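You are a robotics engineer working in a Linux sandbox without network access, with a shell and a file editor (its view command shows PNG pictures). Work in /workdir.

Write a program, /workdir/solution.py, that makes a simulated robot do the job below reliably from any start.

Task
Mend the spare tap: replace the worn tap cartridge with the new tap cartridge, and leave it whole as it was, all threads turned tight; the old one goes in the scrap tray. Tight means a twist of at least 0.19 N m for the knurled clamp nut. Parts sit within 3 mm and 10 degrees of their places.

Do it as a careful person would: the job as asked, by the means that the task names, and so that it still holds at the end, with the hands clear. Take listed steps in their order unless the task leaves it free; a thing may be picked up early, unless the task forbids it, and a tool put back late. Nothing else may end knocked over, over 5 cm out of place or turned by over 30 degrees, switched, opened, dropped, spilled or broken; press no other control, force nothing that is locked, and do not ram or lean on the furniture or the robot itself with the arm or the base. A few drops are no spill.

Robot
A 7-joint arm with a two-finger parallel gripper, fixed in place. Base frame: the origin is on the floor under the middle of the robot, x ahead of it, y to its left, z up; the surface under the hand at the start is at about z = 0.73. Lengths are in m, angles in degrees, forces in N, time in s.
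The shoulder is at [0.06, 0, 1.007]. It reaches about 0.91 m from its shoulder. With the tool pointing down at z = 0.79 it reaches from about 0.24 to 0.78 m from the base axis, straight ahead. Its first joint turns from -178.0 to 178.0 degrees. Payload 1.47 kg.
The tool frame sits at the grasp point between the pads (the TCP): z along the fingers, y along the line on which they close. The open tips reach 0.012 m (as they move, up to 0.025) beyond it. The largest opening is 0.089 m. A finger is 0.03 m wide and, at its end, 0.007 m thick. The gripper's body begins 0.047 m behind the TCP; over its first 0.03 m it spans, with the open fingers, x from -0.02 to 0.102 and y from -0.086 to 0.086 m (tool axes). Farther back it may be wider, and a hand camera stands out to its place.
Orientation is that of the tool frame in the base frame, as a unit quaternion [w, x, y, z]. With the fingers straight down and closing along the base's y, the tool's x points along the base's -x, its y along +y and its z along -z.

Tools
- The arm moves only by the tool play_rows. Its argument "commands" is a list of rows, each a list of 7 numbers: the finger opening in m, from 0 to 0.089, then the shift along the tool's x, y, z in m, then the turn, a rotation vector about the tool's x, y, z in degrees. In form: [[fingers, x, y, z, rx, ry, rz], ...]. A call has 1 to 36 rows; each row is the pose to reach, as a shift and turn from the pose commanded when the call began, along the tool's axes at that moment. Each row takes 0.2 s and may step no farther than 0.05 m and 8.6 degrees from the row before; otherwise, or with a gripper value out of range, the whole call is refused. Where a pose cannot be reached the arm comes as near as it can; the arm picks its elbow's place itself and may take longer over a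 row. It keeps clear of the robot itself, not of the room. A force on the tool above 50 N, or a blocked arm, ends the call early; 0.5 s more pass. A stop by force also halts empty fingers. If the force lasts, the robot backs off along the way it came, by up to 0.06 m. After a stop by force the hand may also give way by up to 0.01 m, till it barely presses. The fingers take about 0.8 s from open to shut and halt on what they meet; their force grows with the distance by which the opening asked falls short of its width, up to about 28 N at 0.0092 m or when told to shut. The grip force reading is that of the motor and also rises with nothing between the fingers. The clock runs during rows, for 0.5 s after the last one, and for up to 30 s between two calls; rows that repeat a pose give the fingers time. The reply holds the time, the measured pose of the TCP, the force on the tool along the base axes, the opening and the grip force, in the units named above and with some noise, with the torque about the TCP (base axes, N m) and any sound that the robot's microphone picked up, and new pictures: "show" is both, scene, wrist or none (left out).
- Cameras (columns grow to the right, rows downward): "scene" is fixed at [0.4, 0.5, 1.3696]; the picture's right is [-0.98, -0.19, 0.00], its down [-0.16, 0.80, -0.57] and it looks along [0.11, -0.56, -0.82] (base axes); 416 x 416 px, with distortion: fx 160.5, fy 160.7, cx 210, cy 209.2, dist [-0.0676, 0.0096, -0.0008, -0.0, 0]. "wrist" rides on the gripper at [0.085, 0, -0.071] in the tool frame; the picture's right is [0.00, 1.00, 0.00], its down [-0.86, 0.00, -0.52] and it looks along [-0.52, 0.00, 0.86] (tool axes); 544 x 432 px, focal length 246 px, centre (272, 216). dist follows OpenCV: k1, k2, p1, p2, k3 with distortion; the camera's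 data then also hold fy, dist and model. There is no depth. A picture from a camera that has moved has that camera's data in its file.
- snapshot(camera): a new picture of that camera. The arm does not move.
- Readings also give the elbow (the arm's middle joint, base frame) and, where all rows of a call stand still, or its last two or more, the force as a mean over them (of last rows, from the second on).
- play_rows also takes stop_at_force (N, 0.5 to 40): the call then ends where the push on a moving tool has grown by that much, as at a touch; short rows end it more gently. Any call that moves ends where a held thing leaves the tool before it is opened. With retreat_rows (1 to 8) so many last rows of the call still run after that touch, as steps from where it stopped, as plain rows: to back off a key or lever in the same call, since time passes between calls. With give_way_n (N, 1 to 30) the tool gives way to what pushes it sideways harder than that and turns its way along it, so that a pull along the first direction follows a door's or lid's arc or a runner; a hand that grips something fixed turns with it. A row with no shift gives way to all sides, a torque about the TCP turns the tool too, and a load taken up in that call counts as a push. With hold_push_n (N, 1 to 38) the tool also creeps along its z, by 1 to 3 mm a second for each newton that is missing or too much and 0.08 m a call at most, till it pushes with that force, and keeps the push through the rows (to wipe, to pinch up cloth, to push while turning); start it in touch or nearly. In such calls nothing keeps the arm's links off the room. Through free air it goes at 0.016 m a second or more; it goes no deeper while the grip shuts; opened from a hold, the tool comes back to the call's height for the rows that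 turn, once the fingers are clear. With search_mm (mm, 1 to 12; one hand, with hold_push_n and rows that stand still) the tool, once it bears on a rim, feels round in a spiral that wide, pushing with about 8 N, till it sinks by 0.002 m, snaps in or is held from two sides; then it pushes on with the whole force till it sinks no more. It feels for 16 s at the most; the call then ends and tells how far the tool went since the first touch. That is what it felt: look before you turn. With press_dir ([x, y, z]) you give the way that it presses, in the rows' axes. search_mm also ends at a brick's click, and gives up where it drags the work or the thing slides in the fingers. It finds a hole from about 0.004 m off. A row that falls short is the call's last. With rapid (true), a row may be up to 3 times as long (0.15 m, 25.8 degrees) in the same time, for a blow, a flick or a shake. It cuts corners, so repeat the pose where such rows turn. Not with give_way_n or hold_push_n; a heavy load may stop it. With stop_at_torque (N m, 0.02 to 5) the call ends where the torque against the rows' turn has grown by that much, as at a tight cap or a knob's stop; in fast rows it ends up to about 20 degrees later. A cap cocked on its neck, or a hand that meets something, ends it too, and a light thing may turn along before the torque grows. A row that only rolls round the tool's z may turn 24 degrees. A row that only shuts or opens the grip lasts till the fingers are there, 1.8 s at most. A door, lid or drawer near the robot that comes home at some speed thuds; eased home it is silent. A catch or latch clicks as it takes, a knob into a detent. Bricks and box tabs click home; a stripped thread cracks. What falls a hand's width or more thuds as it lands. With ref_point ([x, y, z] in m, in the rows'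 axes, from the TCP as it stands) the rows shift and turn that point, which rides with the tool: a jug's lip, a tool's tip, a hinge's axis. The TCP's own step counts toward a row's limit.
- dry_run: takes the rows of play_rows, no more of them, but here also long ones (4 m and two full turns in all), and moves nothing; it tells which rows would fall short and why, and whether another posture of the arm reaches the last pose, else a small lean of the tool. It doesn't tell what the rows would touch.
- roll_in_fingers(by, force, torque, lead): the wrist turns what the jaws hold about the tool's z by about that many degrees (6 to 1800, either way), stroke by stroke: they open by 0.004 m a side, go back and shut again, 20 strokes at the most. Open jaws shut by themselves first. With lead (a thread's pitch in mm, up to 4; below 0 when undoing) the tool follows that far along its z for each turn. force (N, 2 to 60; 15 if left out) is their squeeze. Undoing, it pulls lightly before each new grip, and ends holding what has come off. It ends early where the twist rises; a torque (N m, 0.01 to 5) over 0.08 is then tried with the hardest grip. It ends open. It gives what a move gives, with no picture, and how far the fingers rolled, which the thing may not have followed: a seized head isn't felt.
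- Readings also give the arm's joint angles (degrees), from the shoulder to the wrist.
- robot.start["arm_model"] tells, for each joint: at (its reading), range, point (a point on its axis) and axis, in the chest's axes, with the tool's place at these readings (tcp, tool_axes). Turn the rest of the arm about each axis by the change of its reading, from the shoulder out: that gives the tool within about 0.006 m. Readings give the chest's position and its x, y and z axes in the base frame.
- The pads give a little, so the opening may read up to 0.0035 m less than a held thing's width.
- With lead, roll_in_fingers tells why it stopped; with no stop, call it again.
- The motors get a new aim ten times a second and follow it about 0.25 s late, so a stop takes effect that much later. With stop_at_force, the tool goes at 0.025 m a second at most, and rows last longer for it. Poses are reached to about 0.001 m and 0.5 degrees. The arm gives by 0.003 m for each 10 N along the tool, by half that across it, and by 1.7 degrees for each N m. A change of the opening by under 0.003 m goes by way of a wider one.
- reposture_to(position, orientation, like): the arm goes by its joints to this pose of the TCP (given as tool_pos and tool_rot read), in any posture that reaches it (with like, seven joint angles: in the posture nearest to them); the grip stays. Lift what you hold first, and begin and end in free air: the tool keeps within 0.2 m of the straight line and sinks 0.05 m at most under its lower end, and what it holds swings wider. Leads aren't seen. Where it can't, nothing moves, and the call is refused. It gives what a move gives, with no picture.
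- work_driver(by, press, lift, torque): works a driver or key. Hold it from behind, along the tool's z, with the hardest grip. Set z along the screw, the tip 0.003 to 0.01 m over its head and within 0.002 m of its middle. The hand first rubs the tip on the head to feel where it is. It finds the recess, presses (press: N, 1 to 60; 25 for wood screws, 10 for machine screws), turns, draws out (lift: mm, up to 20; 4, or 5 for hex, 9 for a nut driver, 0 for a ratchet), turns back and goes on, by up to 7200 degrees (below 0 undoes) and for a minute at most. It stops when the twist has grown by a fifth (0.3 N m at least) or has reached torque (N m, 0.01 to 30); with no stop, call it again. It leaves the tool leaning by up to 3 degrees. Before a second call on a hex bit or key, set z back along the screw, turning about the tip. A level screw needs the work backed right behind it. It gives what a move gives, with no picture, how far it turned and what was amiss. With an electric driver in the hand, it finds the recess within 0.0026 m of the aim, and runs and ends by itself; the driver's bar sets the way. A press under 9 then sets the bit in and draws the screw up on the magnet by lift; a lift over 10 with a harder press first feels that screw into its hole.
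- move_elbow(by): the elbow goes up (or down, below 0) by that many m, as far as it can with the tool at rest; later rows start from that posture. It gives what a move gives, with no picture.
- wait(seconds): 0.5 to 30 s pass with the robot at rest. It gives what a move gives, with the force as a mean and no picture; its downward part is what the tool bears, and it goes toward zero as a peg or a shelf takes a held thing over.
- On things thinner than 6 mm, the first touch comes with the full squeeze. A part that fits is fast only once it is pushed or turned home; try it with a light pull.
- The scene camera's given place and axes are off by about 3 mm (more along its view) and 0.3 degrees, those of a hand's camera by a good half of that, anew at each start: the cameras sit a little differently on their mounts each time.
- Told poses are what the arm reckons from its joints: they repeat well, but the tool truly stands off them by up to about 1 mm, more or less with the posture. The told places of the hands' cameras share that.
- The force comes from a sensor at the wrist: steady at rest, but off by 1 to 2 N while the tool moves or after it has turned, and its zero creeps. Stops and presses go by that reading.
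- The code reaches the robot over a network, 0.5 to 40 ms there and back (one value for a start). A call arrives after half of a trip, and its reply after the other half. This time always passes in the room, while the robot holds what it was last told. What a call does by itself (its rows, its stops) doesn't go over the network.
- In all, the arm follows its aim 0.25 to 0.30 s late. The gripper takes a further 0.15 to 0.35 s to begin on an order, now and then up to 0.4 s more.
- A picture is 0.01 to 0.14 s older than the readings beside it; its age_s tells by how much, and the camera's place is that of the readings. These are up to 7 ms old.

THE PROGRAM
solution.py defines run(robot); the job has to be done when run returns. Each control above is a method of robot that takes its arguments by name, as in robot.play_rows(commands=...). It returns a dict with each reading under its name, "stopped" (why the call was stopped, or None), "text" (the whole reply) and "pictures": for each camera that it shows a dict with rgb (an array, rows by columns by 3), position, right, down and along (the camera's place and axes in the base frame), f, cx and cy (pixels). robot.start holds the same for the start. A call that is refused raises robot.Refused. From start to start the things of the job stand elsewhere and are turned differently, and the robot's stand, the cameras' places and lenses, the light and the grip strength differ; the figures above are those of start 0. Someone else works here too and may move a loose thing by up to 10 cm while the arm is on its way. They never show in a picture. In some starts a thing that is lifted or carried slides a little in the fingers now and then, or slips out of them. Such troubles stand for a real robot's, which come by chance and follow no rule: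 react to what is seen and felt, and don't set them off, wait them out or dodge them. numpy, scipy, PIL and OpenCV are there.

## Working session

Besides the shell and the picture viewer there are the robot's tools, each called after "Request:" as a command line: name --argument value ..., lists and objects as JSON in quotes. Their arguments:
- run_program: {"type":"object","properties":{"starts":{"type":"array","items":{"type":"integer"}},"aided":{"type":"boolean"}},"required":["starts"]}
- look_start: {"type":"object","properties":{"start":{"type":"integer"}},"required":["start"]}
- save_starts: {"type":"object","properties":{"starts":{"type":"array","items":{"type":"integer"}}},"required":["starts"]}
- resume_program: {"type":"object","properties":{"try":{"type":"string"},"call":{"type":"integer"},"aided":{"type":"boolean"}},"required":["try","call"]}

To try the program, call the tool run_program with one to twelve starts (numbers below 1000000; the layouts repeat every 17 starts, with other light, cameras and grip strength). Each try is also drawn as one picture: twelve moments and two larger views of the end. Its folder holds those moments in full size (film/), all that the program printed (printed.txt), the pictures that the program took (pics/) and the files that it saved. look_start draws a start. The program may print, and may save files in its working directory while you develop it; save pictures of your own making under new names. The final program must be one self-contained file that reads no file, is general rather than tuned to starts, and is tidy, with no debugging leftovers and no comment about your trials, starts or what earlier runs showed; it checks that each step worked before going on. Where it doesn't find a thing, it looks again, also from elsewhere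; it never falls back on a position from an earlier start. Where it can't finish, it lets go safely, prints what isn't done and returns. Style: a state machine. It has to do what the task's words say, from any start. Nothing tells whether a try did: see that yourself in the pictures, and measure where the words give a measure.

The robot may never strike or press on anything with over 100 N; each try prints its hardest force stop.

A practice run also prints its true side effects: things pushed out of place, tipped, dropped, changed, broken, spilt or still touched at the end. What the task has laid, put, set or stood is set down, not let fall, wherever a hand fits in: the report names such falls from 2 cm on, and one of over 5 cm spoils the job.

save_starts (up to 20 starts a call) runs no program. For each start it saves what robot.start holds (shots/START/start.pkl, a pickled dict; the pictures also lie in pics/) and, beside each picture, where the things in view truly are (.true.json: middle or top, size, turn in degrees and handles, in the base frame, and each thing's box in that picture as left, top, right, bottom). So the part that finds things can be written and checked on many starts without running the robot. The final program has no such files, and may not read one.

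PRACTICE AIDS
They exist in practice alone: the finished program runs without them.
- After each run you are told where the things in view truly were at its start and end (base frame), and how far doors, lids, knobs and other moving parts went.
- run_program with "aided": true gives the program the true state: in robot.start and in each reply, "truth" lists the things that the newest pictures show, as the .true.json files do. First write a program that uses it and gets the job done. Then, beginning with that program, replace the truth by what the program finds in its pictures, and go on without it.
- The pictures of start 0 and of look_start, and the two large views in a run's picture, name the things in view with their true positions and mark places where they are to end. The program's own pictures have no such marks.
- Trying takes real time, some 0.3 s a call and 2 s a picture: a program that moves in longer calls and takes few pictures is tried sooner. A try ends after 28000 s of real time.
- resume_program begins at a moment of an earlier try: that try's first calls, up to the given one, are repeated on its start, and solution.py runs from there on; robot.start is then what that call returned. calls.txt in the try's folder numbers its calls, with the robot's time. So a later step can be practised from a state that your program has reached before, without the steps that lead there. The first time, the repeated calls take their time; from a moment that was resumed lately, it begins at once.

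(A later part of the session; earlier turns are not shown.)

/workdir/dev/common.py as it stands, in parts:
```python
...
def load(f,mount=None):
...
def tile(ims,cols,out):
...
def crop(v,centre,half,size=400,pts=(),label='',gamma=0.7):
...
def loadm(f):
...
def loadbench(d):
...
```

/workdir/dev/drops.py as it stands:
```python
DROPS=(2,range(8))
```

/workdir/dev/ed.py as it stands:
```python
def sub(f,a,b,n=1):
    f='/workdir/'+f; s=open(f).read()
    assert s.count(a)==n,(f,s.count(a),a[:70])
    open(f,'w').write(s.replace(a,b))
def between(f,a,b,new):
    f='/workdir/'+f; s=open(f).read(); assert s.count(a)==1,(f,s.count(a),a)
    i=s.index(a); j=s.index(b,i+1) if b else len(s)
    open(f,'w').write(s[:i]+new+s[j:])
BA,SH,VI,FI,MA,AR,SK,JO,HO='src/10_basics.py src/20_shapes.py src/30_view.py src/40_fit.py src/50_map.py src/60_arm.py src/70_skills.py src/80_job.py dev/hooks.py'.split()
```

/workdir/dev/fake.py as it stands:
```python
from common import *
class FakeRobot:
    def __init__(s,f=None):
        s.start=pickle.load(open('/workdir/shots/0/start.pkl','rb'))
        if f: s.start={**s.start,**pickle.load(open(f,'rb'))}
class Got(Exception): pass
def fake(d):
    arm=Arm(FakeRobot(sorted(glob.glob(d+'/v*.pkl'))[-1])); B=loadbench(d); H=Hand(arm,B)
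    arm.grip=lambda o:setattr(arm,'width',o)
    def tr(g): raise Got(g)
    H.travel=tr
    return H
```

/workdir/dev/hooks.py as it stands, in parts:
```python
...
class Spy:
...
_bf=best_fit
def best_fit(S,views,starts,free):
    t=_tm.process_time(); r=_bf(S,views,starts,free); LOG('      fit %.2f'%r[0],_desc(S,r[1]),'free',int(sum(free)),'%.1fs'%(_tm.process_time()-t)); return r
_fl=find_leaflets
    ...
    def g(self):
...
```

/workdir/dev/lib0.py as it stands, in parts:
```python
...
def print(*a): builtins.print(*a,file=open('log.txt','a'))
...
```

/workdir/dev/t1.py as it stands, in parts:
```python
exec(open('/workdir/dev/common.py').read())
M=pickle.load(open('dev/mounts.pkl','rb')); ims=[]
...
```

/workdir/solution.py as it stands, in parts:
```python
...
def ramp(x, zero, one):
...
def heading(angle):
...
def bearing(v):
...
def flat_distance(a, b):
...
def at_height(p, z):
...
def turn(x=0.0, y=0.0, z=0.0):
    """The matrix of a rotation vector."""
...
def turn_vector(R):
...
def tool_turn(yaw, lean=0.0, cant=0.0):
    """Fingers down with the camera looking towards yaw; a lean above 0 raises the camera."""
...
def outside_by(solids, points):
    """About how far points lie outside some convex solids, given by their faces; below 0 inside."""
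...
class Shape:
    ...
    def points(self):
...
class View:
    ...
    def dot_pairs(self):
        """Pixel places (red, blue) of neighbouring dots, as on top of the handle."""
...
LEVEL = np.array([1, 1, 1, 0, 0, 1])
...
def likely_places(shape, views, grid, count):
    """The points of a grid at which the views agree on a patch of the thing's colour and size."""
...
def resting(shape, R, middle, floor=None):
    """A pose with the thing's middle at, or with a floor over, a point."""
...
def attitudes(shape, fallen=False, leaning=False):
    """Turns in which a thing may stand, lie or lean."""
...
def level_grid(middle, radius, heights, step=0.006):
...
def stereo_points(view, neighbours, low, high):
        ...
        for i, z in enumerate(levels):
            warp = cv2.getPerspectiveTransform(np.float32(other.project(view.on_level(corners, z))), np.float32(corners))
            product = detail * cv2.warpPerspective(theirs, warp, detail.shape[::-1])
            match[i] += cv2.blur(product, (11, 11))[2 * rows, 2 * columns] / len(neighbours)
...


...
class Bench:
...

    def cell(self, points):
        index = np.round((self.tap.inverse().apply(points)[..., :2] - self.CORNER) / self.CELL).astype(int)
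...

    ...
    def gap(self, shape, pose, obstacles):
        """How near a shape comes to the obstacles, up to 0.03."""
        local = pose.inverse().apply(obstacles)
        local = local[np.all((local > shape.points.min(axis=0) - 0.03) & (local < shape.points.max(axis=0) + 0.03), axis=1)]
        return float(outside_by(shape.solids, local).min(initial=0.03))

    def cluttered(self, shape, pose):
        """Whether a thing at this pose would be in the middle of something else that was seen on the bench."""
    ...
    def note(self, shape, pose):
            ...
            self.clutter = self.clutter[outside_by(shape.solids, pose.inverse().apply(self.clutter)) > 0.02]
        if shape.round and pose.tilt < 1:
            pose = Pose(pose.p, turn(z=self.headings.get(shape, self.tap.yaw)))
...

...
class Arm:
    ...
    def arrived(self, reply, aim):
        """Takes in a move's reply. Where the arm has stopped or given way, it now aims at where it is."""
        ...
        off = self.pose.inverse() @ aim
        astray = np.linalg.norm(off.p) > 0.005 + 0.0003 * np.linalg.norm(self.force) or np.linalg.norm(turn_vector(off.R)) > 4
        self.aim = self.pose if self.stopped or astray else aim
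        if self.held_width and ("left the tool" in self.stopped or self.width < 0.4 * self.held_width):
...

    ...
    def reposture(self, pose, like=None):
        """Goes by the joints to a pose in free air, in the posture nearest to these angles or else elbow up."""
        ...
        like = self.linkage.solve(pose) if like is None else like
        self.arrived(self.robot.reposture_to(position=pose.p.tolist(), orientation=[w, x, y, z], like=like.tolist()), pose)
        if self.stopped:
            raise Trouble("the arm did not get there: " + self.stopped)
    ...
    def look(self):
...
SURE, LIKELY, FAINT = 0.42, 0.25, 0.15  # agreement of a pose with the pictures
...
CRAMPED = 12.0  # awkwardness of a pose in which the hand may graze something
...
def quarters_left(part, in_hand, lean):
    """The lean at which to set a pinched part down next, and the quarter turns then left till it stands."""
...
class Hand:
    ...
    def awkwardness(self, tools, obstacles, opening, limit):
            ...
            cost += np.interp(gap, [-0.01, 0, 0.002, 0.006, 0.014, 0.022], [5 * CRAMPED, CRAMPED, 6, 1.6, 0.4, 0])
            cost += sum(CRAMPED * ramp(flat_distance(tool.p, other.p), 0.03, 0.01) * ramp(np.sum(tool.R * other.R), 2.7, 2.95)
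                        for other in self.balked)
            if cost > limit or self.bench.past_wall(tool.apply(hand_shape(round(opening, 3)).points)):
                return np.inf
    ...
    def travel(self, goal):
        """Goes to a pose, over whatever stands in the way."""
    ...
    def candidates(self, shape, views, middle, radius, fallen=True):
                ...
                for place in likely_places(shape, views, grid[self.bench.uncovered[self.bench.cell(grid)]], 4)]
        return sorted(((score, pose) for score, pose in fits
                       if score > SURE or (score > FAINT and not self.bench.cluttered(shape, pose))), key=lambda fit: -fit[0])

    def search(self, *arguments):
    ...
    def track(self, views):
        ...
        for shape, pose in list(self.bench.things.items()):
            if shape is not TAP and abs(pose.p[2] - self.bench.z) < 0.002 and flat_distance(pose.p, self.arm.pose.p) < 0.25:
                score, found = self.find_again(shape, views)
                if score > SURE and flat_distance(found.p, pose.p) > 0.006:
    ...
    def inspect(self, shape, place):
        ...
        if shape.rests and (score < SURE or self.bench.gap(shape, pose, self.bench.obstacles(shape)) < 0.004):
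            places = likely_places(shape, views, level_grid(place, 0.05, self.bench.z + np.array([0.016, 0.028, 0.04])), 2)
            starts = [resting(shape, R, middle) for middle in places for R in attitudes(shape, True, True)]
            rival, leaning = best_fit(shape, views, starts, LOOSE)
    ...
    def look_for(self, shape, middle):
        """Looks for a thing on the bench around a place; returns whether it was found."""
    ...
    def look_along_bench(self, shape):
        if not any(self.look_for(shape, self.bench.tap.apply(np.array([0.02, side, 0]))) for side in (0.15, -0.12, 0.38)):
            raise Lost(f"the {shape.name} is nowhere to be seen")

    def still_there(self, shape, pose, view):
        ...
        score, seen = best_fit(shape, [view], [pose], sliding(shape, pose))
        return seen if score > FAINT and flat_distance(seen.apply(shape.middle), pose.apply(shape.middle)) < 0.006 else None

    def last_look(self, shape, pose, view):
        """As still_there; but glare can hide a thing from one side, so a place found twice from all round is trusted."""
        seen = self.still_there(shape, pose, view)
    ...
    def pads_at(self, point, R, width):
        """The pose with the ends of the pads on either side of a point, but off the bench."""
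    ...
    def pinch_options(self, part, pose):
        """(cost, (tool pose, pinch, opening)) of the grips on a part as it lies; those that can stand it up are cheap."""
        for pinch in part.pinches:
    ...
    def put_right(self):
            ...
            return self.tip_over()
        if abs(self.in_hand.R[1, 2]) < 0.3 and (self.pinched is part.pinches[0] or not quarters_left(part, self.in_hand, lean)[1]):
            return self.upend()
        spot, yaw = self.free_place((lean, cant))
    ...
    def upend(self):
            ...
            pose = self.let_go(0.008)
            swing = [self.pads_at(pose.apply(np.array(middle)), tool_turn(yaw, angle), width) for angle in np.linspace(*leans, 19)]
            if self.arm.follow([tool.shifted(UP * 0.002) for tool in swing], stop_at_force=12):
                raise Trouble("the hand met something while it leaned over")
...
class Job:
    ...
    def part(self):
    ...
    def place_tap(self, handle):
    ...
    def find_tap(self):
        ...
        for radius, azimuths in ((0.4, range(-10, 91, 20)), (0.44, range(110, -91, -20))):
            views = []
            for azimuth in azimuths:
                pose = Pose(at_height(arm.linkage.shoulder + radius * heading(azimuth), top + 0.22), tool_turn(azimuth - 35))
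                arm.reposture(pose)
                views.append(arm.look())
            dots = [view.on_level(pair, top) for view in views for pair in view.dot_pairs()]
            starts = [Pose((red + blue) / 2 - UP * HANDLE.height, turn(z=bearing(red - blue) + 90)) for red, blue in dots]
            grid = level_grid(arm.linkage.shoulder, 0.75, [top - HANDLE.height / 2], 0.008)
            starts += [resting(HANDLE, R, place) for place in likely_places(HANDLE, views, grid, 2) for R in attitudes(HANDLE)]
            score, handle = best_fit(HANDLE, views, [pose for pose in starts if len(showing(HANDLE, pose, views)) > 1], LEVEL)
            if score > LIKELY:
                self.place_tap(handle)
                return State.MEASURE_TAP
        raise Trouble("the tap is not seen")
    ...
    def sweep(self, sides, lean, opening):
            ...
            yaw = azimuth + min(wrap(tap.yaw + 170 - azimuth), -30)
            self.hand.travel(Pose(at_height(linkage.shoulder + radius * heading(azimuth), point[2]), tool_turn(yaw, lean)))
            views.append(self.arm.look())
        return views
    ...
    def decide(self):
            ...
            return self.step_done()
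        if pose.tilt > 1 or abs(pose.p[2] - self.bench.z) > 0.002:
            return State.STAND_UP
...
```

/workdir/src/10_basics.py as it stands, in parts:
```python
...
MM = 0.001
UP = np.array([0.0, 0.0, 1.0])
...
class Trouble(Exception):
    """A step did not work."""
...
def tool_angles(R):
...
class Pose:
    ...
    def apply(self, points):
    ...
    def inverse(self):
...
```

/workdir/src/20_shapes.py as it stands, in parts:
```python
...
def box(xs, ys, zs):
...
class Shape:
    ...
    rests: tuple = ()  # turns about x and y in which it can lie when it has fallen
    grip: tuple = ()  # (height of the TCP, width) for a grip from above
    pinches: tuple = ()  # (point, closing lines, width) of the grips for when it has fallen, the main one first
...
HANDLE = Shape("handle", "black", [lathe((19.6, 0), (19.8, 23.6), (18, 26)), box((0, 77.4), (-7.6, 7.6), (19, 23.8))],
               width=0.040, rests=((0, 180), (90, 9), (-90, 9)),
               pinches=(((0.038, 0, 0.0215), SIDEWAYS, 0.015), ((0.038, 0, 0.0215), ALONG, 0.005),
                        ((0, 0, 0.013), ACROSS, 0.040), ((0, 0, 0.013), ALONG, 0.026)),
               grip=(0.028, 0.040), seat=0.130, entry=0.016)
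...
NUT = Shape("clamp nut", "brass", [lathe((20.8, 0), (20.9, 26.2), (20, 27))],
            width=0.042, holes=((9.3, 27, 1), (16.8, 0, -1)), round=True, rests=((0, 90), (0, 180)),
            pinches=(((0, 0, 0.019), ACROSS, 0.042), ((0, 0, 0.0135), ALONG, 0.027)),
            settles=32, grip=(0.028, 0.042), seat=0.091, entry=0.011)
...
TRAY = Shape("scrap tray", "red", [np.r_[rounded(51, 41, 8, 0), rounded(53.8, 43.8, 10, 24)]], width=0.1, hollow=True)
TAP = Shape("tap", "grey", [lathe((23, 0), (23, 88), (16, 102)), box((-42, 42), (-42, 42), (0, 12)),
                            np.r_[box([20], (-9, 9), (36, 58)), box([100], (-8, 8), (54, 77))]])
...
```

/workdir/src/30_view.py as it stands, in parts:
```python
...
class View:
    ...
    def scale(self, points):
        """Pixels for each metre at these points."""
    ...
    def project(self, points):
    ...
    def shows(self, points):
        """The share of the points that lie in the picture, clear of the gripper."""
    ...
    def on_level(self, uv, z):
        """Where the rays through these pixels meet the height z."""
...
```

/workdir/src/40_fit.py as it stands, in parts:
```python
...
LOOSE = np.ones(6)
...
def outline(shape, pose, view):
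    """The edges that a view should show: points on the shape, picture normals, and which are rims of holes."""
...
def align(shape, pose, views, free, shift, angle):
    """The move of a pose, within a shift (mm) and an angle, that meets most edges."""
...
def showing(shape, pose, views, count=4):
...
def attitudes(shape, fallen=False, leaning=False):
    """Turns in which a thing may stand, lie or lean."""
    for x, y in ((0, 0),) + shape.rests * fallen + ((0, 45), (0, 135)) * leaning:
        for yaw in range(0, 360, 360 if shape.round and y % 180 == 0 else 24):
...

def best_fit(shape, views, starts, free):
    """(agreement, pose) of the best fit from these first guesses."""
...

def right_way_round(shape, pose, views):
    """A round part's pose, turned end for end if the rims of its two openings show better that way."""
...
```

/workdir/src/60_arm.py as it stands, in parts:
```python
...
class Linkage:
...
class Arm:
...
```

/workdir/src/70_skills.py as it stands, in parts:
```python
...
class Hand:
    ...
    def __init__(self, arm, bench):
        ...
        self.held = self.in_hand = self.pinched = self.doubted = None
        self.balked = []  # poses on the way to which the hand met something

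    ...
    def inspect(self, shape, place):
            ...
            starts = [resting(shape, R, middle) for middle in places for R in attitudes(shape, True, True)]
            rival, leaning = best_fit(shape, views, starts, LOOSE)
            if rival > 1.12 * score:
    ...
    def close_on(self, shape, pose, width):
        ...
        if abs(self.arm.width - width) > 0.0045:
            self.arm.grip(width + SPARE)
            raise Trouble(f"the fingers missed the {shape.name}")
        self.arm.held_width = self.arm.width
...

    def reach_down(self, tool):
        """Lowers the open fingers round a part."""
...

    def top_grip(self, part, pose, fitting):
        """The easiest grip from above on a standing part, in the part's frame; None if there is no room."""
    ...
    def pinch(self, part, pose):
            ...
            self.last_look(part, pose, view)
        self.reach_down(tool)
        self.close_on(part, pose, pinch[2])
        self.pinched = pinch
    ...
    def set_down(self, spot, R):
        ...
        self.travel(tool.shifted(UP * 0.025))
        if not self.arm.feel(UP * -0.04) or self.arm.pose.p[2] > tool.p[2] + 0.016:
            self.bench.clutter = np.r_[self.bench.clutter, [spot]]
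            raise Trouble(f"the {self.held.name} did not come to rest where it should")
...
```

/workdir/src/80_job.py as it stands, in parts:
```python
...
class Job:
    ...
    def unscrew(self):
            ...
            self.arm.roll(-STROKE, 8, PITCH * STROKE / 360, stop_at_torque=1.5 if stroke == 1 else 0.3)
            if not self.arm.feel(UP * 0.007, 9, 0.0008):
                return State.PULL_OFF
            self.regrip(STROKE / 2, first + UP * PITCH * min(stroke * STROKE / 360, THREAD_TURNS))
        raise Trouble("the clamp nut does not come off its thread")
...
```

```bash
cd /workdir && cat > /tmp/sp.py <<'EOF'
from common import *
d='/workdir/runs/023_start19'; B=loadbench(d); ims=[]
fs=[f for f in sorted(glob.glob(d+'/v*.pkl')) if 304<int(f[-7:-4])<316]
for f in fs[:4]:
    v=loadm(f); X,N,I=outline(TAP,B.tap,v); c=B.tap.apply(np.array([0.05,0,0.05]))
    ims.append(crop(v,c,0.085*v.scale(c),450,[(v.project(B.tap.apply(X)),(0,255,0))],f[-8:]))
d='/workdir/runs/023_start22'
for n in (123,125,127):
    v=loadm(f'{d}/v{n}.pkl'); c=np.array([0.215,0.495,0.745]); ims.append(crop(v,c,0.08*v.scale(c),450,label=str(n)))
tile([ims[i] for i in (0,1,3,4,5,6)],3,'a')
EOF
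dev/py /tmp/sp.py; dev/lg 023_start19 362 452 0.9 | grep 'reach_down/feel' | cut -c1-150; dev/lg 023_start32 243 336 0.3 | grep -v 'look_around\|centre_on\|fit \|raise_elbow' | cut -c1-150
```

```text
383 stand_up/pinch/reach_down/feel t823 592.4 71.0 772.3 a -133 14 -0 F -0.6 0.3 1.4 T -0.01 w63.6 J 5 122 17 22 -57 row 13: TOUCH
405 stand_up/pinch/reach_down/feel t871 597.2 74.9 818.8 a -42 0 1 F 0.2 -0.2 0.1 T -0.01 w64.0 J 20 111 -11 44 -122 row 3: TOUCH
424 stand_up/pinch/reach_down/feel t917 592.3 59.0 804.9 a -103 58 -0 F -0.9 -0.4 1.4 T -0.05 w51.6 J 37 115 51 47 -132 row 4: TOUCH
451 stand_up/pinch/reach_down/feel t974 595.9 89.6 817.9 a 88 59 -5 F 0.0 0.0 0.3 T 0.0 w64.0 J -55 91 -6 68 116 row 2: TOUCH
243 unscrew/regrip/close_on/grip t549 383.5 352.1 855.1 a 125 1 -1 F 2.9 1.8 0.4 T 0.02 w42.5 J 12 124 -3 45 105
244 unscrew/roll t555 386.7 349.4 855.8 a -15 -1 0 F 8.7 -0.8 0.4 T -0.01 w42.5 J 34 124 -10 45 -110
245 unscrew/feel t558 382.1 350.9 861.4 a -15 -0 0 F 0.2 -0.1 -0.7 T 0.0 w42.5 J 35 124 -9 46 -110
== PULL_OFF clamp nut call 245 cpu 124
246 pull_off/feel t560 381.9 351.3 877.5 a -15 -0 0 F 0.0 0.0 -0.6 T 0.0 w42.5 J 35 123 -7 48 -111
247 pull_off/back_off t562 378.7 352.3 927.4 a -15 -1 0 F 0.0 0.1 -0.1 T 0.0 w0.0 J 36 120 -3 56 -114 row 5: the held thing left the tool
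!! Slipped it slipped out of the fingers
== RECOVER clamp nut call 247 cpu 124
248 recover/rest t564 378.7 352.4 927.3 a -15 -1 0 F 0.1 0.1 -0.1 T -0.01 w0.0 J 36 120 -3 56 -114
249 recover/back_off t565 378.4 352.2 937.1 a -15 -1 0 F 0.1 0.2 -0.2 T 0.0 w0.0 J 36 119 -2 57 -114
== LOCATE clamp nut call 249 cpu 124
250 locate/look_for/grip t566 378.4 352.1 936.9 a -15 -1 0 F -0.1 0.1 -0.1 T 0.0 w88.4 J 36 119 -2 57 -114
264 locate/travel t601 384.6 350.3 956.4 a -133 -0 -0 F 0.2 0.1 0.0 T 0.01 w88.4 J 12 116 0 61 0
265 locate/top_on_tap/grip t602 384.6 350.4 956.3 a -133 -0 -0 F 0.3 0.3 0.1 T 0.01 w22.0 J 12 116 0 61 0
266 locate/top_on_tap/feel t606 384.8 350.1 907.5 a -133 -0 -0 F -0.2 0.0 0.1 T 0.0 w22.0 J 12 120 -1 54 1
267 locate/top_on_tap/feel t608 384.3 350.1 900.2 a -133 -0 -0 F 0.0 -0.3 0.6 T -0.01 w22.4 J 12 121 -1 52 1 row 11: TOUCH
268 locate/top_on_tap t609 384.4 350.1 912.5 a -133 -0 -0 F 0.2 0.1 0.2 T -0.01 w22.0 J 12 120 -1 54 1
== GRIP_ON_TAP clamp nut call 268 cpu 131
269 grip_on_tap/grip t611 384.4 350.2 912.1 a -133 -0 -0 F 0.1 -0.1 0.0 T -0.01 w84.0 J 12 120 -1 54 1
270 grip_on_tap/travel t615 384.9 350.7 915.9 a 117 0 -0 F 0.3 0.0 -0.1 T 0.0 w84.0 J 9 120 -1 55 110
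275 grip_on_tap/reach_down/feel t621 384.5 350.5 876.7 a 117 0 0 F -0.5 -0.1 0.2 T 0.0 w84.0 J 9 123 -1 49 111
276 grip_on_tap/close_on/grip t623 384.4 350.5 876.9 a 117 0 0 F -0.4 0.0 0.4 T 0.0 w48.4 J 9 123 -1 49 111
277 grip_on_tap/close_on/grip t624 384.4 350.4 876.9 a 117 0 0 F -0.1 0.0 0.1 T 0.0 w64.5 J 9 123 -1 49 111
!! Trouble the fingers missed the clamp nut
== RECOVER clamp nut call 277 cpu 131
278 recover/rest t626 384.4 350.4 876.9 a 117 0 0 F -0.2 0.0 0.2 T 0.0 w64.5 J 9 123 -1 49 111
279 recover/back_off t628 384.2 350.6 917.0 a 117 0 -0 F -0.2 0.0 0.2 T -0.01 w64.5 J 9 120 -1 55 110
== LOCATE clamp nut call 279 cpu 131
280 locate/look_for/grip t629 384.2 350.7 917.0 a 117 0 -0 F -0.2 -0.2 0.1 T 0.0 w88.4 J 9 120 -1 55 110
293 locate/travel t662 384.1 350.0 955.9 a -133 -0 0 F 0.0 -0.1 -0.3 T 0.0 w88.4 J 3 116 0 61 0
294 locate/top_on_tap/grip t664 384.2 350.0 955.8 a -133 -0 0 F -0.1 0.0 -0.1 T 0.0 w21.6 J 3 116 0 61 0
295 locate/top_on_tap/feel t667 384.7 350.5 908.0 a -133 -0 0 F 0.0 -0.2 0.2 T 0.0 w21.6 J 4 120 0 54 0
296 locate/top_on_tap/feel t670 384.9 350.5 899.2 a -133 -0 0 F -0.1 -0.2 0.3 T -0.01 w21.6 J 4 121 0 52 0 row 12: TOUCH
297 locate/top_on_tap t671 384.2 349.8 910.8 a -133 -0 0 F 0.0 -0.1 -0.1 T 0.0 w21.6 J 4 120 0 54 0
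== GRIP_ON_TAP clamp nut call 297 cpu 139
298 grip_on_tap/grip t673 384.3 349.8 910.8 a -133 -0 0 F 0.0 0.1 0.1 T 0.0 w84.5 J 4 120 0 54 0
299 grip_on_tap/travel t677 384.4 350.0 914.6 a 117 -0 -0 F -0.2 -0.1 -0.1 T 0.0 w84.5 J 1 120 0 54 110
300 grip_on_tap/reach_down/feel t680 384.4 350.4 875.2 a 117 -0 -0 F -0.2 -0.1 -0.2 T 0.01 w84.5 J 1 123 0 48 110
301 grip_on_tap/close_on/grip t682 384.1 350.2 875.1 a 117 -0 -0 F 0.1 0.0 -0.1 T 0.01 w48.0 J 1 123 0 48 110
302 grip_on_tap/close_on/grip t683 384.1 350.2 875.2 a 117 -0 -0 F -0.1 0.2 0.0 T 0.01 w63.6 J 1 123 0 48 110
!! Trouble the fingers missed the clamp nut
== RECOVER clamp nut call 302 cpu 139
303 recover/rest t685 384.1 350.2 875.1 a 117 -0 -0 F -0.1 0.1 0.0 T 0.01 w63.6 J 1 123 0 48 110
304 recover/back_off t687 383.7 350.5 914.7 a 117 -0 -0 F 0.2 0.2 -0.2 T 0.01 w63.6 J 1 120 0 54 110
== LOCATE clamp nut call 304 cpu 139
305 locate/look_for/grip t688 383.5 350.0 914.6 a 117 -0 -0 F 0.0 0.2 0.0 T 0.0 w87.6 J 1 120 0 54 110
324 locate/travel t740 384.4 349.8 955.3 a -133 0 -0 F -0.1 -0.2 -0.4 T 0.01 w87.6 J 0 116 0 61 0
325 locate/top_on_tap/grip t742 384.6 349.8 955.2 a -133 0 -0 F -0.1 -0.3 -0.4 T 0.01 w22.4 J 0 116 0 61 0
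326 locate/top_on_tap/feel t745 384.6 350.2 907.5 a -133 0 -0 F -0.1 0.1 0.1 T 0.0 w22.4 J 1 121 0 53 0
327 locate/top_on_tap/feel t748 384.4 350.1 898.6 a -133 0 -0 F 0.3 -0.1 0.5 T 0.0 w22.4 J 1 121 0 52 0 row 12: TOUCH
328 locate/top_on_tap t749 384.4 350.2 910.4 a -133 0 -0 F 0.3 -0.5 0.0 T 0.0 w22.4 J 1 121 0 53 0
== GRIP_ON_TAP clamp nut call 328 cpu 155
329 grip_on_tap/grip t750 384.7 350.5 910.9 a -133 0 0 F 0.3 0.0 0.2 T 0.0 w84.5 J 1 121 0 53 0
330 grip_on_tap/travel t754 384.2 350.5 914.5 a 117 0 -0 F 0.2 0.3 -0.1 T 0.0 w84.5 J -1 120 0 55 110
331 grip_on_tap/reach_down/feel t757 384.7 350.6 874.7 a 117 0 -0 F -0.2 -0.2 0.1 T 0.0 w84.5 J -1 123 0 48 110
332 grip_on_tap/close_on/grip t759 384.6 350.4 874.7 a 117 -0 -0 F -0.4 0.0 0.1 T 0.01 w42.0 J -1 123 0 48 109
== UNSCREW clamp nut call 332 cpu 155
333 unscrew/roll t765 385.2 350.4 875.5 a -23 0 0 F 1.9 -1.6 0.1 T -0.01 w42.0 J 17 123 -3 48 -107
334 unscrew/feel t768 384.5 350.7 882.4 a -23 0 -0 F 0.2 0.2 -0.8 T -0.01 w42.0 J 17 122 -2 50 -108
== PULL_OFF clamp nut call 334 cpu 155
335 pull_off/feel t770 385.0 351.2 898.2 a -23 0 -0 F -0.4 -0.3 -0.4 T 0.0 w42.0 J 17 121 -2 52 -108
336 pull_off/back_off t771 384.8 351.3 928.0 a -23 0 -0 F -0.1 -0.3 -0.5 T 0.01 w42.0 J 17 118 -1 57 -109
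== PUT_ASIDE clamp nut call 336 cpu 155
```

View /workdir/pics/a.png

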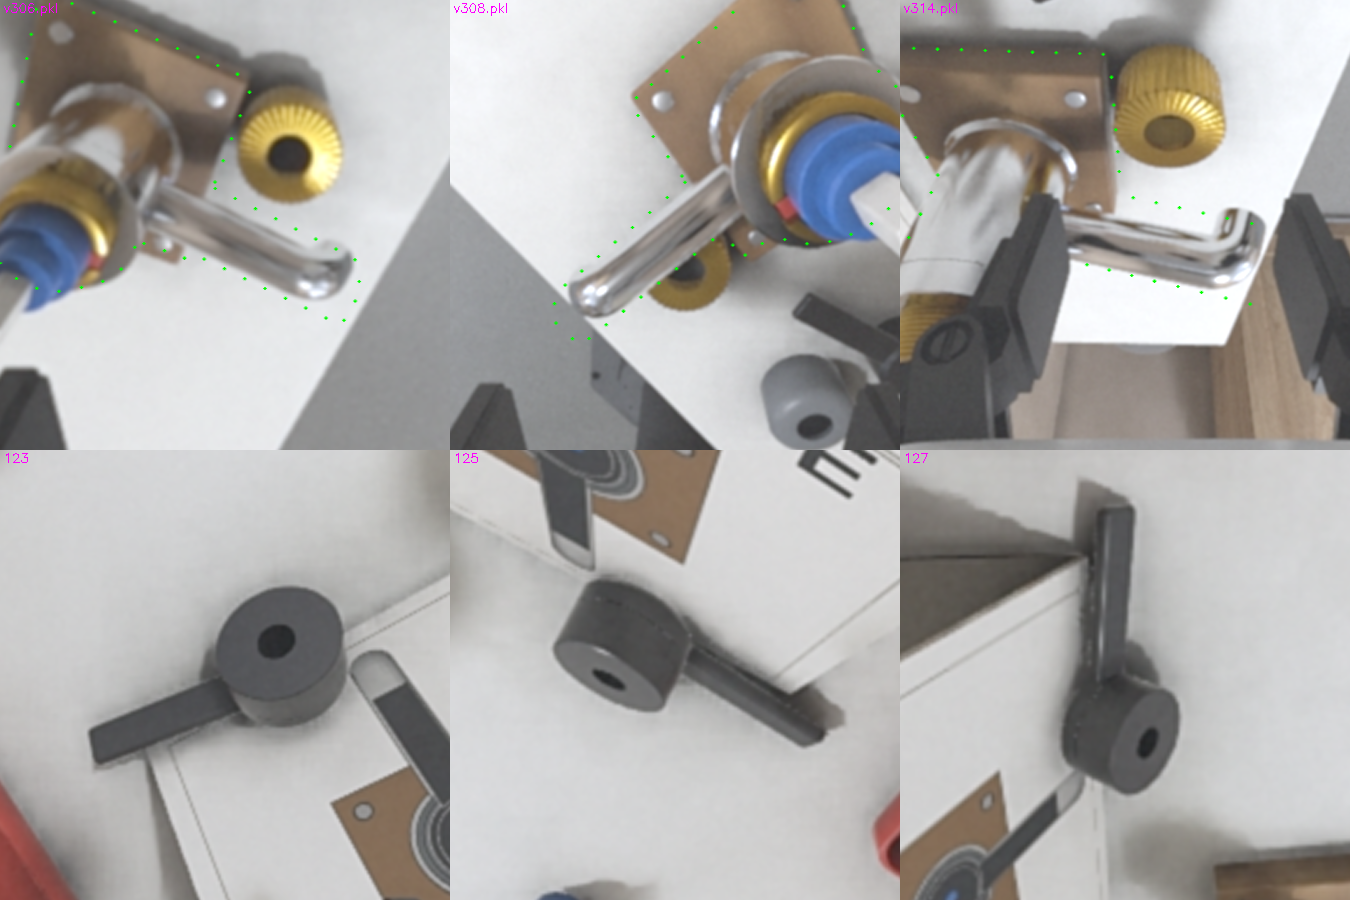

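```bash
cd /workdir && cat > /tmp/sp.py <<'EOF'
from common import *
d='/workdir/runs/023_start19'; B=loadbench(d)
def ray(n,px):
    v=loadm(f'{d}/v{n}.pkl'); c=B.tap.apply(np.array([0.05,0,0.05])); half=0.085*v.scale(c); uv=(np.array(px)-225)/(450/2/half)+v.project(c)
    r=v.on_level(uv,0.7)-v.camera.p; return v.camera.p,r/np.linalg.norm(r)
def tri(*obs):
    A=np.zeros((3,3));b=np.zeros(3)
    for o in obs:
        p,r=ray(*o); M=np.eye(3)-np.outer(r,r); A+=M;b+=M@p
    return B.tap.inverse().apply(np.linalg.solve(A,b))*1e3
print('screw',tri((306,(217,98)),(308,(755-450,238)),(314,(1076-900,99))))
print('corner',tri((306,(249,90)),(314,(1110-900,78))))
ims=[]
for run in ('023_start19','023_start40','023_start31'):
  d='/workdir/runs/'+run; B=loadbench(d); c=[]
  for f in sorted(glob.glob(d+'/v*.pkl')):
    r=pickle.load(open(f,'rb')); p=B.tap.inverse().apply(np.array(r['pictures']['wrist']['position']))
    c.append((p[2]/np.hypot(*p[:2])+3*np.linalg.norm(p),f))
  k=0
  for _,f in sorted(c):
    v=loadm(f)
    if v.shows(B.tap.apply(TAP.skin))>0.85:
        X,N,I=outline(TAP,B.tap,v); cc=B.tap.apply(np.array([0.025,0,0.05]))
        ims.append(crop(v,cc,0.1*v.scale(cc),400,[(v.project(B.tap.apply(X)),(0,255,0)),(v.project(B.tap.apply(box((-42,42),(-42,42),(0,20)))),(255,0,0))],f[-8:])); k+=1
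        if k==2: break
tile(ims,3,'a')
EOF
dev/py /tmp/sp.py
```

```text
screw [31.1413 34.938  19.0381]
corner [42.6155 40.6248 12.8713]
```

View /workdir/pics/a.png

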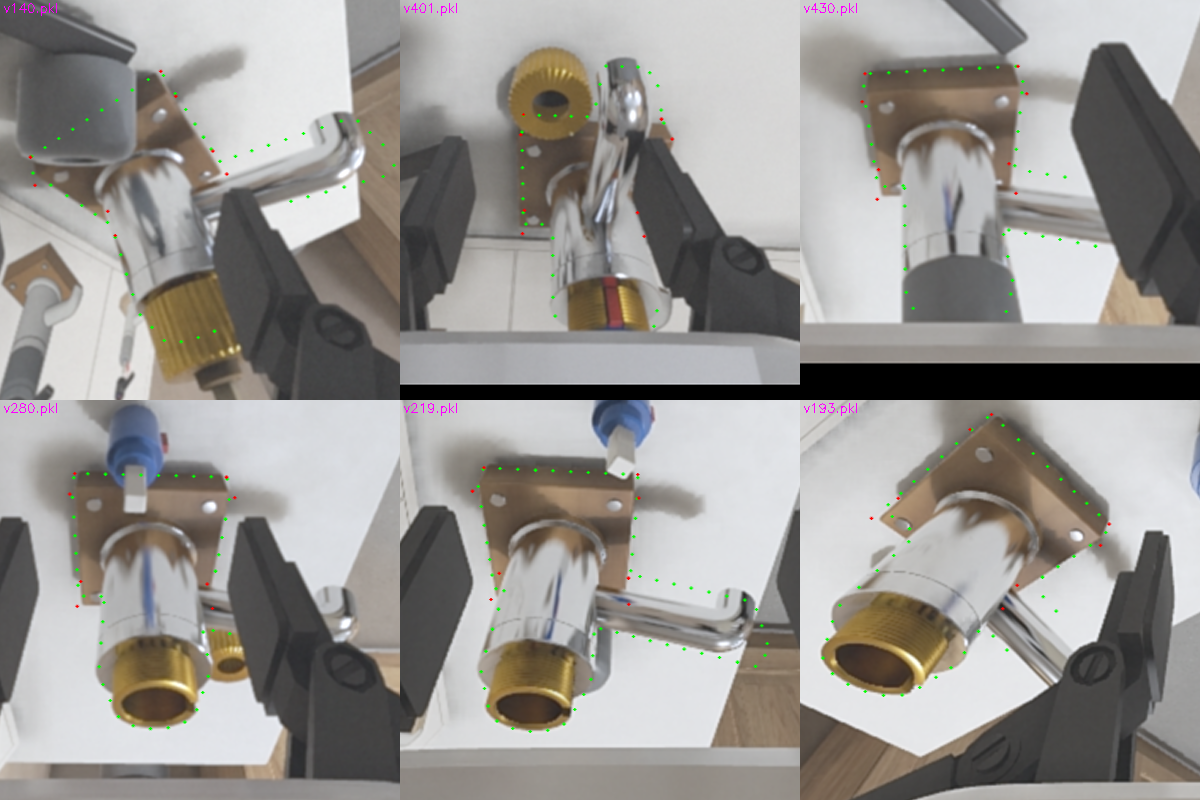

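```bash
cd /workdir && cat > /tmp/e12.py <<'EOF'
import sys; sys.path.insert(0,'/workdir/dev')
from ed import *
sub(SH,"box((-42, 42), (-42, 42), (0, 12))","box((-41, 41), (-41, 41), (0, 18))")
sub(SH,"""    grip: tuple = ()""","""    leans: tuple = ((0, 45), (0, 135))  # and those in which it can lean on something
    grip: tuple = ()""")
sub(SH,"""rests=((0, 180), (90, 9), (-90, 9)),
""","""rests=((0, 180), (90, 9), (-90, 9)),
               leans=((45, 0), (-45, 0), (135, 0), (-135, 0), (0, -25), (0, 205)),
""")
sub(FI,"((0, 45), (0, 135)) * leaning","shape.leans * leaning")
between(FI,"def best_fit(","def right_way_round(",'''def best_fit(shape, views, starts, free, floor=-np.inf):
    """(agreement, pose) of the best fit from these first guesses that is not sunk into the floor."""
    fits = []
    for pose in starts:
        near = showing(shape, pose, views, 3)
        if near:
            pose = align(shape, align(shape, pose, near, free, 14, 14), near, free, 6, 10)
            pose = refine(shape, pose, near, free, (3,))
            if pose.apply(shape.points)[:, 2].min() > floor - 0.01:
                fits.append((agreement(shape, pose, near), pose, showing(shape, pose, views) or near))
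    fits.sort(key=lambda fit: -fit[0])
    poses = [refine(shape, pose, near, free) for _, pose, near in fits[:4]]
    return max(((agreement(shape, pose, views), pose) for pose in poses), key=lambda fit: fit[0], default=(0.0, None))


''')
sub(SK,"best_fit(shape, views, starts, LOOSE)","best_fit(shape, views, starts, LOOSE, self.bench.z)")
sub(SK,"""        if not self.arm.feel(UP * -0.04) or self.arm.pose.p[2] > tool.p[2] + 0.016:
""","""        if not self.arm.feel(UP * (self.bench.z - self.arm.pose.p[2])) or self.arm.pose.p[2] > tool.p[2] + 0.016:
""")
between(SK,"    def reach_down(","    def top_grip(",'''    def reach_down(self, tool, leeway=0.004):
        """Lowers the open fingers round a part; they may stop short by the leeway."""
        self.arm.centre_on(tool.p)
        if self.arm.feel(UP * (tool.p[2] - self.arm.pose.p[2]), 4, 0.004):
            if self.arm.pose.p[2] > tool.p[2] + leeway:
                self.balked.append(tool)
                raise Trouble("the fingers met something on the way down")
            self.arm.shift(UP * MM)

''')
sub(SK,"""        self.reach_down(tool)
        self.close_on(part, pose, pinch[2])""","""        self.reach_down(tool, 0.007)
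        self.close_on(part, pose, pinch[2])""")
sub(SK,"""            self.arm.grip(width + SPARE)
            raise Trouble(f"the fingers missed""","""            self.balked.append(self.arm.pose)
            self.arm.grip(width + SPARE)
            raise Trouble(f"the fingers missed""")
sub(SK,"# poses on the way to which the hand met something","# poses in which a grip has failed")
sub(JO,"""            if not self.arm.feel(UP * 0.007, 9, 0.0008):
                return State.PULL_OFF
""","""            height = self.arm.pose.p[2]
            if not self.arm.feel(UP * 0.008, 9, 0.0008) and self.arm.pose.p[2] > height + 0.003:
                return State.PULL_OFF
""")
EOF
python /tmp/e12.py && cat > /tmp/t.py <<'EOF'
from fake import *
d='/workdir/runs/023_start22'; H=fake(d); H.bench.things.pop(HANDLE,None)
vs=[loadm(f'{d}/v{n}.pkl') for n in (123,125,127)]
H.look_around=lambda *a:vs; H.track=lambda v:False
H.bench.clutter=H.bench.clutter[:-12]
t=time.time(); P=H.inspect(HANDLE,np.array([0.206,0.513,0.743])); print(P.p,P.yaw,P.tilt,agreement(HANDLE,P,vs),time.time()-t,vs[0].truth['tap handle'])
try: H.pinch(HANDLE,P)
except Got as g: print(g.args[0].p,tool_angles(g.args[0].R),H.arm.width)
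d='/workdir/runs/023_start19'; H=fake(d); P=H.bench.things.get(NUT) or Pose(np.array([.596,.0735,.73]))
print(H.top_grip(NUT,P,True))
try: H.pinch(NUT,P)
except Got as g: print(g.args[0].p,tool_angles(g.args[0].R),H.arm.width)
EOF
dev/py /tmp/t.py; dev/lg 023_start22 97 104 0.0 | grep 'fit.*handle' | cut -c1-120
```

```text
[0.1968 0.5044 0.7604] -55.560020964165396 127.27258668052382 0.6245230372239469 14.437478065490723 {'name': 'tap handle', 'centre': [0.222, 0.488, 0.748], 'size': [0.04, 0.098, 0.026], 'yaw': -153.0, 'tilt': 129, 'foot_top_z': [0.72, 0.777]}
[0.1998 0.5086 0.8206] [ 45.0506 -15.9321  -5.4203] 0.062
None
[0.5927 0.0703 0.8169] [ 47.1619 -16.       0.    ] 0.052000000000000005
      fit 0.32 handle 225.5 490.4 743.9 yaw -49 tilt 180 | err 3.5 2.4 -4.1 yaw -166 tt 129 free 3 1.6s
      fit 0.21 handle 144.9 234.6 746.2 yaw -81 tilt 90 | err -77.1 -253.4 -1.8 yaw 162 tt 129 free 3 0.9s
      fit 0.21 handle 243.0 472.9 743.9 yaw -60 tilt 180 | err 21.0 -15.1 -4.1 yaw -177 tt 129 free 3 1.0s
      fit 0.18 handle 49.4 359.5 746.2 yaw 134 tilt 90 | err -172.6 -128.5 -1.8 yaw 17 tt 129 free 3 1.4s
      fit 0.10 handle 96.4 311.4 746.2 yaw -44 tilt 90 | err -125.6 -176.6 -1.8 yaw -161 tt 129 free 3 1.5s
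      fit 0.11 handle 140.8 224.6 746.2 yaw -82 tilt 90 | err -81.2 -263.4 -1.8 yaw 161 tt 129 free 3 1.4s
      fit 0.11 handle 76.7 331.7 746.2 yaw -43 tilt 90 | err -145.3 -156.3 -1.8 yaw -160 tt 129 free 3 1.5s
      fit 0.14 handle 139.7 211.7 746.2 yaw -78 tilt 90 | err -82.3 -276.3 -1.8 yaw 165 tt 129 free 3 0.7s
      fit 0.15 handle 81.4 334.2 768.3 yaw -46 tilt 135 | err -140.6 -153.8 20.3 yaw -163 tt 129 free 6 4.3s
```

```bash
cd /workdir && cat > /tmp/e13.py <<'EOF'
import sys; sys.path.insert(0,'/workdir/dev')
from ed import *
sub(MA,"""            warp = cv2.getPerspectiveTransform(np.float32(other.project(view.on_level(corners, z))), np.float32(corners))
""","""            their_corners = other.project(view.on_level(corners, z))
            warp = cv2.getPerspectiveTransform(np.float32(their_corners), np.float32(corners))
""")
sub(MA,"""        local = pose.inverse().apply(obstacles)
        local = local[np.all((local > shape.points.min(axis=0) - 0.03) & (local < shape.points.max(axis=0) + 0.03), axis=1)]
        return float(outside_by(shape.solids, local).min(initial=0.03))
""","""        local = pose.inverse().apply(obstacles)
        near = np.all((local > shape.points.min(axis=0) - 0.03) & (local < shape.points.max(axis=0) + 0.03), axis=1)
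        return float(outside_by(shape.solids, local[near]).min(initial=0.03))
""")
sub(AR,"""        astray = np.linalg.norm(off.p) > 0.005 + 0.0003 * np.linalg.norm(self.force) or np.linalg.norm(turn_vector(off.R)) > 4
""","""        give = 0.0003 * np.linalg.norm(self.force)
        astray = np.linalg.norm(off.p) > 0.005 + give or np.linalg.norm(turn_vector(off.R)) > 4
""")
sub(AR,"""        self.arrived(self.robot.reposture_to(position=pose.p.tolist(), orientation=[w, x, y, z], like=like.tolist()), pose)
""","""        if like is None:
            raise Trouble("the place is out of reach")
        reply = self.robot.reposture_to(position=pose.p.tolist(), orientation=[w, x, y, z], like=like.tolist())
        self.arrived(reply, pose)
""")
sub(SK,"""            cost += sum(CRAMPED * ramp(flat_distance(tool.p, other.p), 0.03, 0.01) * ramp(np.sum(tool.R * other.R), 2.7, 2.95)
                        for other in self.balked)
""","""            for other in self.balked:
                alike = ramp(flat_distance(tool.p, other.p), 0.03, 0.01) * ramp(np.sum(tool.R * other.R), 2.7, 2.95)
                cost += CRAMPED * alike
""")
sub(SK,"""        return sorted(((score, pose) for score, pose in fits
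                       if score > SURE or (score > FAINT and not self.bench.cluttered(shape, pose))), key=lambda fit: -fit[0])
""","""        fits = [(score, pose) for score, pose in fits
                if score > SURE or (score > FAINT and not self.bench.cluttered(shape, pose))]
        return sorted(fits, key=lambda fit: -fit[0])
""")
sub(SK,"""            if shape is not TAP and abs(pose.p[2] - self.bench.z) < 0.002 and flat_distance(pose.p, self.arm.pose.p) < 0.25:
""","""            if shape is not TAP and self.bench.stands(pose) and flat_distance(pose.p, self.arm.pose.p) < 0.25:
""")
sub(JO,"if pose.tilt > 1 or abs(pose.p[2] - self.bench.z) > 0.002:","if not self.bench.stands(pose):")
sub(MA,"""    def cell(self, points):""","""    def stands(self, pose):
        \"\"\"Whether a thing at this pose is upright on the bare bench.\"\"\"
        return pose.tilt < 1 and abs(pose.p[2] - self.z) < 0.002

    def cell(self, points):""")
sub(MA,"if shape.round and pose.tilt < 1:","if shape.round and self.stands(pose):")
sub(SK,"""            places = likely_places(shape, views, level_grid(place, 0.05, self.bench.z + np.array([0.016, 0.028, 0.04])), 2)
""","""            heights = self.bench.z + np.array([0.016, 0.028, 0.04])
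            places = likely_places(shape, views, level_grid(place, 0.05, heights), 2)
""")
sub(SK,"""        if not any(self.look_for(shape, self.bench.tap.apply(np.array([0.02, side, 0]))) for side in (0.15, -0.12, 0.38)):
""","""        middles = self.bench.tap.apply(np.array([[0.02, side, 0] for side in (0.15, -0.12, 0.38)]))
        if not any(self.look_for(shape, middle) for middle in middles):
""")
sub(SK,"""        return seen if score > FAINT and flat_distance(seen.apply(shape.middle), pose.apply(shape.middle)) < 0.006 else None
""","""        there = score > FAINT and flat_distance(seen.apply(shape.middle), pose.apply(shape.middle)) < 0.006
        return seen if there else None
""")
sub(SK,"As still_there; but glare can hide a thing from one side, so a place found twice from all round is trusted.","As still_there; glare can hide a thing from one side, so a place found twice from all round is trusted.")
sub(SK,"(cost, (tool pose, pinch, opening)) of the grips on a part as it lies; those that can stand it up are cheap.","(cost, (tool, pinch, opening)) of the grips on a part as it lies; those that can stand it up are cheap.")
sub(SK,"""        if abs(self.in_hand.R[1, 2]) < 0.3 and (self.pinched is part.pinches[0] or not quarters_left(part, self.in_hand, lean)[1]):
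""","""        held_across = abs(self.in_hand.R[1, 2]) < 0.3
        if held_across and (self.pinched is part.pinches[0] or quarters_left(part, self.in_hand, lean)[1] == 0):
""")
sub(SK,"""            swing = [self.pads_at(pose.apply(np.array(middle)), tool_turn(yaw, angle), width) for angle in np.linspace(*leans, 19)]
""","""            pivot = pose.apply(np.array(middle))
            swing = [self.pads_at(pivot, tool_turn(yaw, angle), width) for angle in np.linspace(*leans, 19)]
""")
between(JO,"            views = []\n            for azimuth in azimuths:","            if score > LIKELY:\n                self.place_tap(handle)","""            views = []
            for azimuth in azimuths:
                place = at_height(arm.linkage.shoulder + radius * heading(azimuth), top + 0.22)
                arm.reposture(Pose(place, tool_turn(azimuth - 35)))
                views.append(arm.look())
            dots = [view.on_level(pair, top) - UP * HANDLE.height for view in views for pair in view.dot_pairs()]
            starts = [Pose((red + blue) / 2, turn(z=bearing(red - blue) + 90)) for red, blue in dots]
            grid = level_grid(arm.linkage.shoulder, 0.75, [top - HANDLE.height / 2], 0.008)
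            for place in likely_places(HANDLE, views, grid, 2):
                starts += [resting(HANDLE, R, place) for R in attitudes(HANDLE)]
            starts = [pose for pose in starts if len(showing(HANDLE, pose, views)) > 1]
            score, handle = best_fit(HANDLE, views, starts, LEVEL)
""")
sub(JO,"""            self.hand.travel(Pose(at_height(linkage.shoulder + radius * heading(azimuth), point[2]), tool_turn(yaw, lean)))
""","""            place = at_height(linkage.shoulder + radius * heading(azimuth), point[2])
            self.hand.travel(Pose(place, tool_turn(yaw, lean)))
""")
sub(HO,"""def best_fit(S,views,starts,free):
    t=_tm.process_time(); r=_bf(S,views,starts,free)""","""def best_fit(S,views,starts,free,*a):
    t=_tm.process_time(); r=_bf(S,views,starts,free,*a)""")
EOF
python /tmp/e13.py && sed -i 's/\bstarts\b/guesses/g' src/*.py && dev/build dev/hooks.py dev/drops.py && awk 'length>120{print FILENAME":"FNR": "length}' src/*.py; python -m pyflakes solution.py 2>&1 | head; rm -f runs/021_*/v*.pkl; grep -n guesses src/*.py | cut -c1-130
```

```text
python3.13: No module named pyflakes
src/40_fit.py:168:def best_fit(shape, views, guesses, free, floor=-np.inf):
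src/40_fit.py:169:    """(agreement, pose) of the best fit from these first guesses that is not sunk into the floor."""
src/40_fit.py:171:    for pose in guesses:
src/70_skills.py:161:            guesses = [resting(shape, R, middle) for middle in places for R in attitudes(shape, True, True)]
src/70_skills.py:162:            rival, leaning = best_fit(shape, views, guesses, LOOSE, self.bench.z)
src/80_job.py:92:            guesses = [Pose((red + blue) / 2, turn(z=bearing(red - blue) + 90)) for red, blue in dots]
src/80_job.py:95:                guesses += [resting(HANDLE, R, place) for R in attitudes(HANDLE)]
src/80_job.py:96:            guesses = [pose for pose in guesses if len(showing(HANDLE, pose, views)) > 1]
src/80_job.py:97:            score, handle = best_fit(HANDLE, views, guesses, LEVEL)
```

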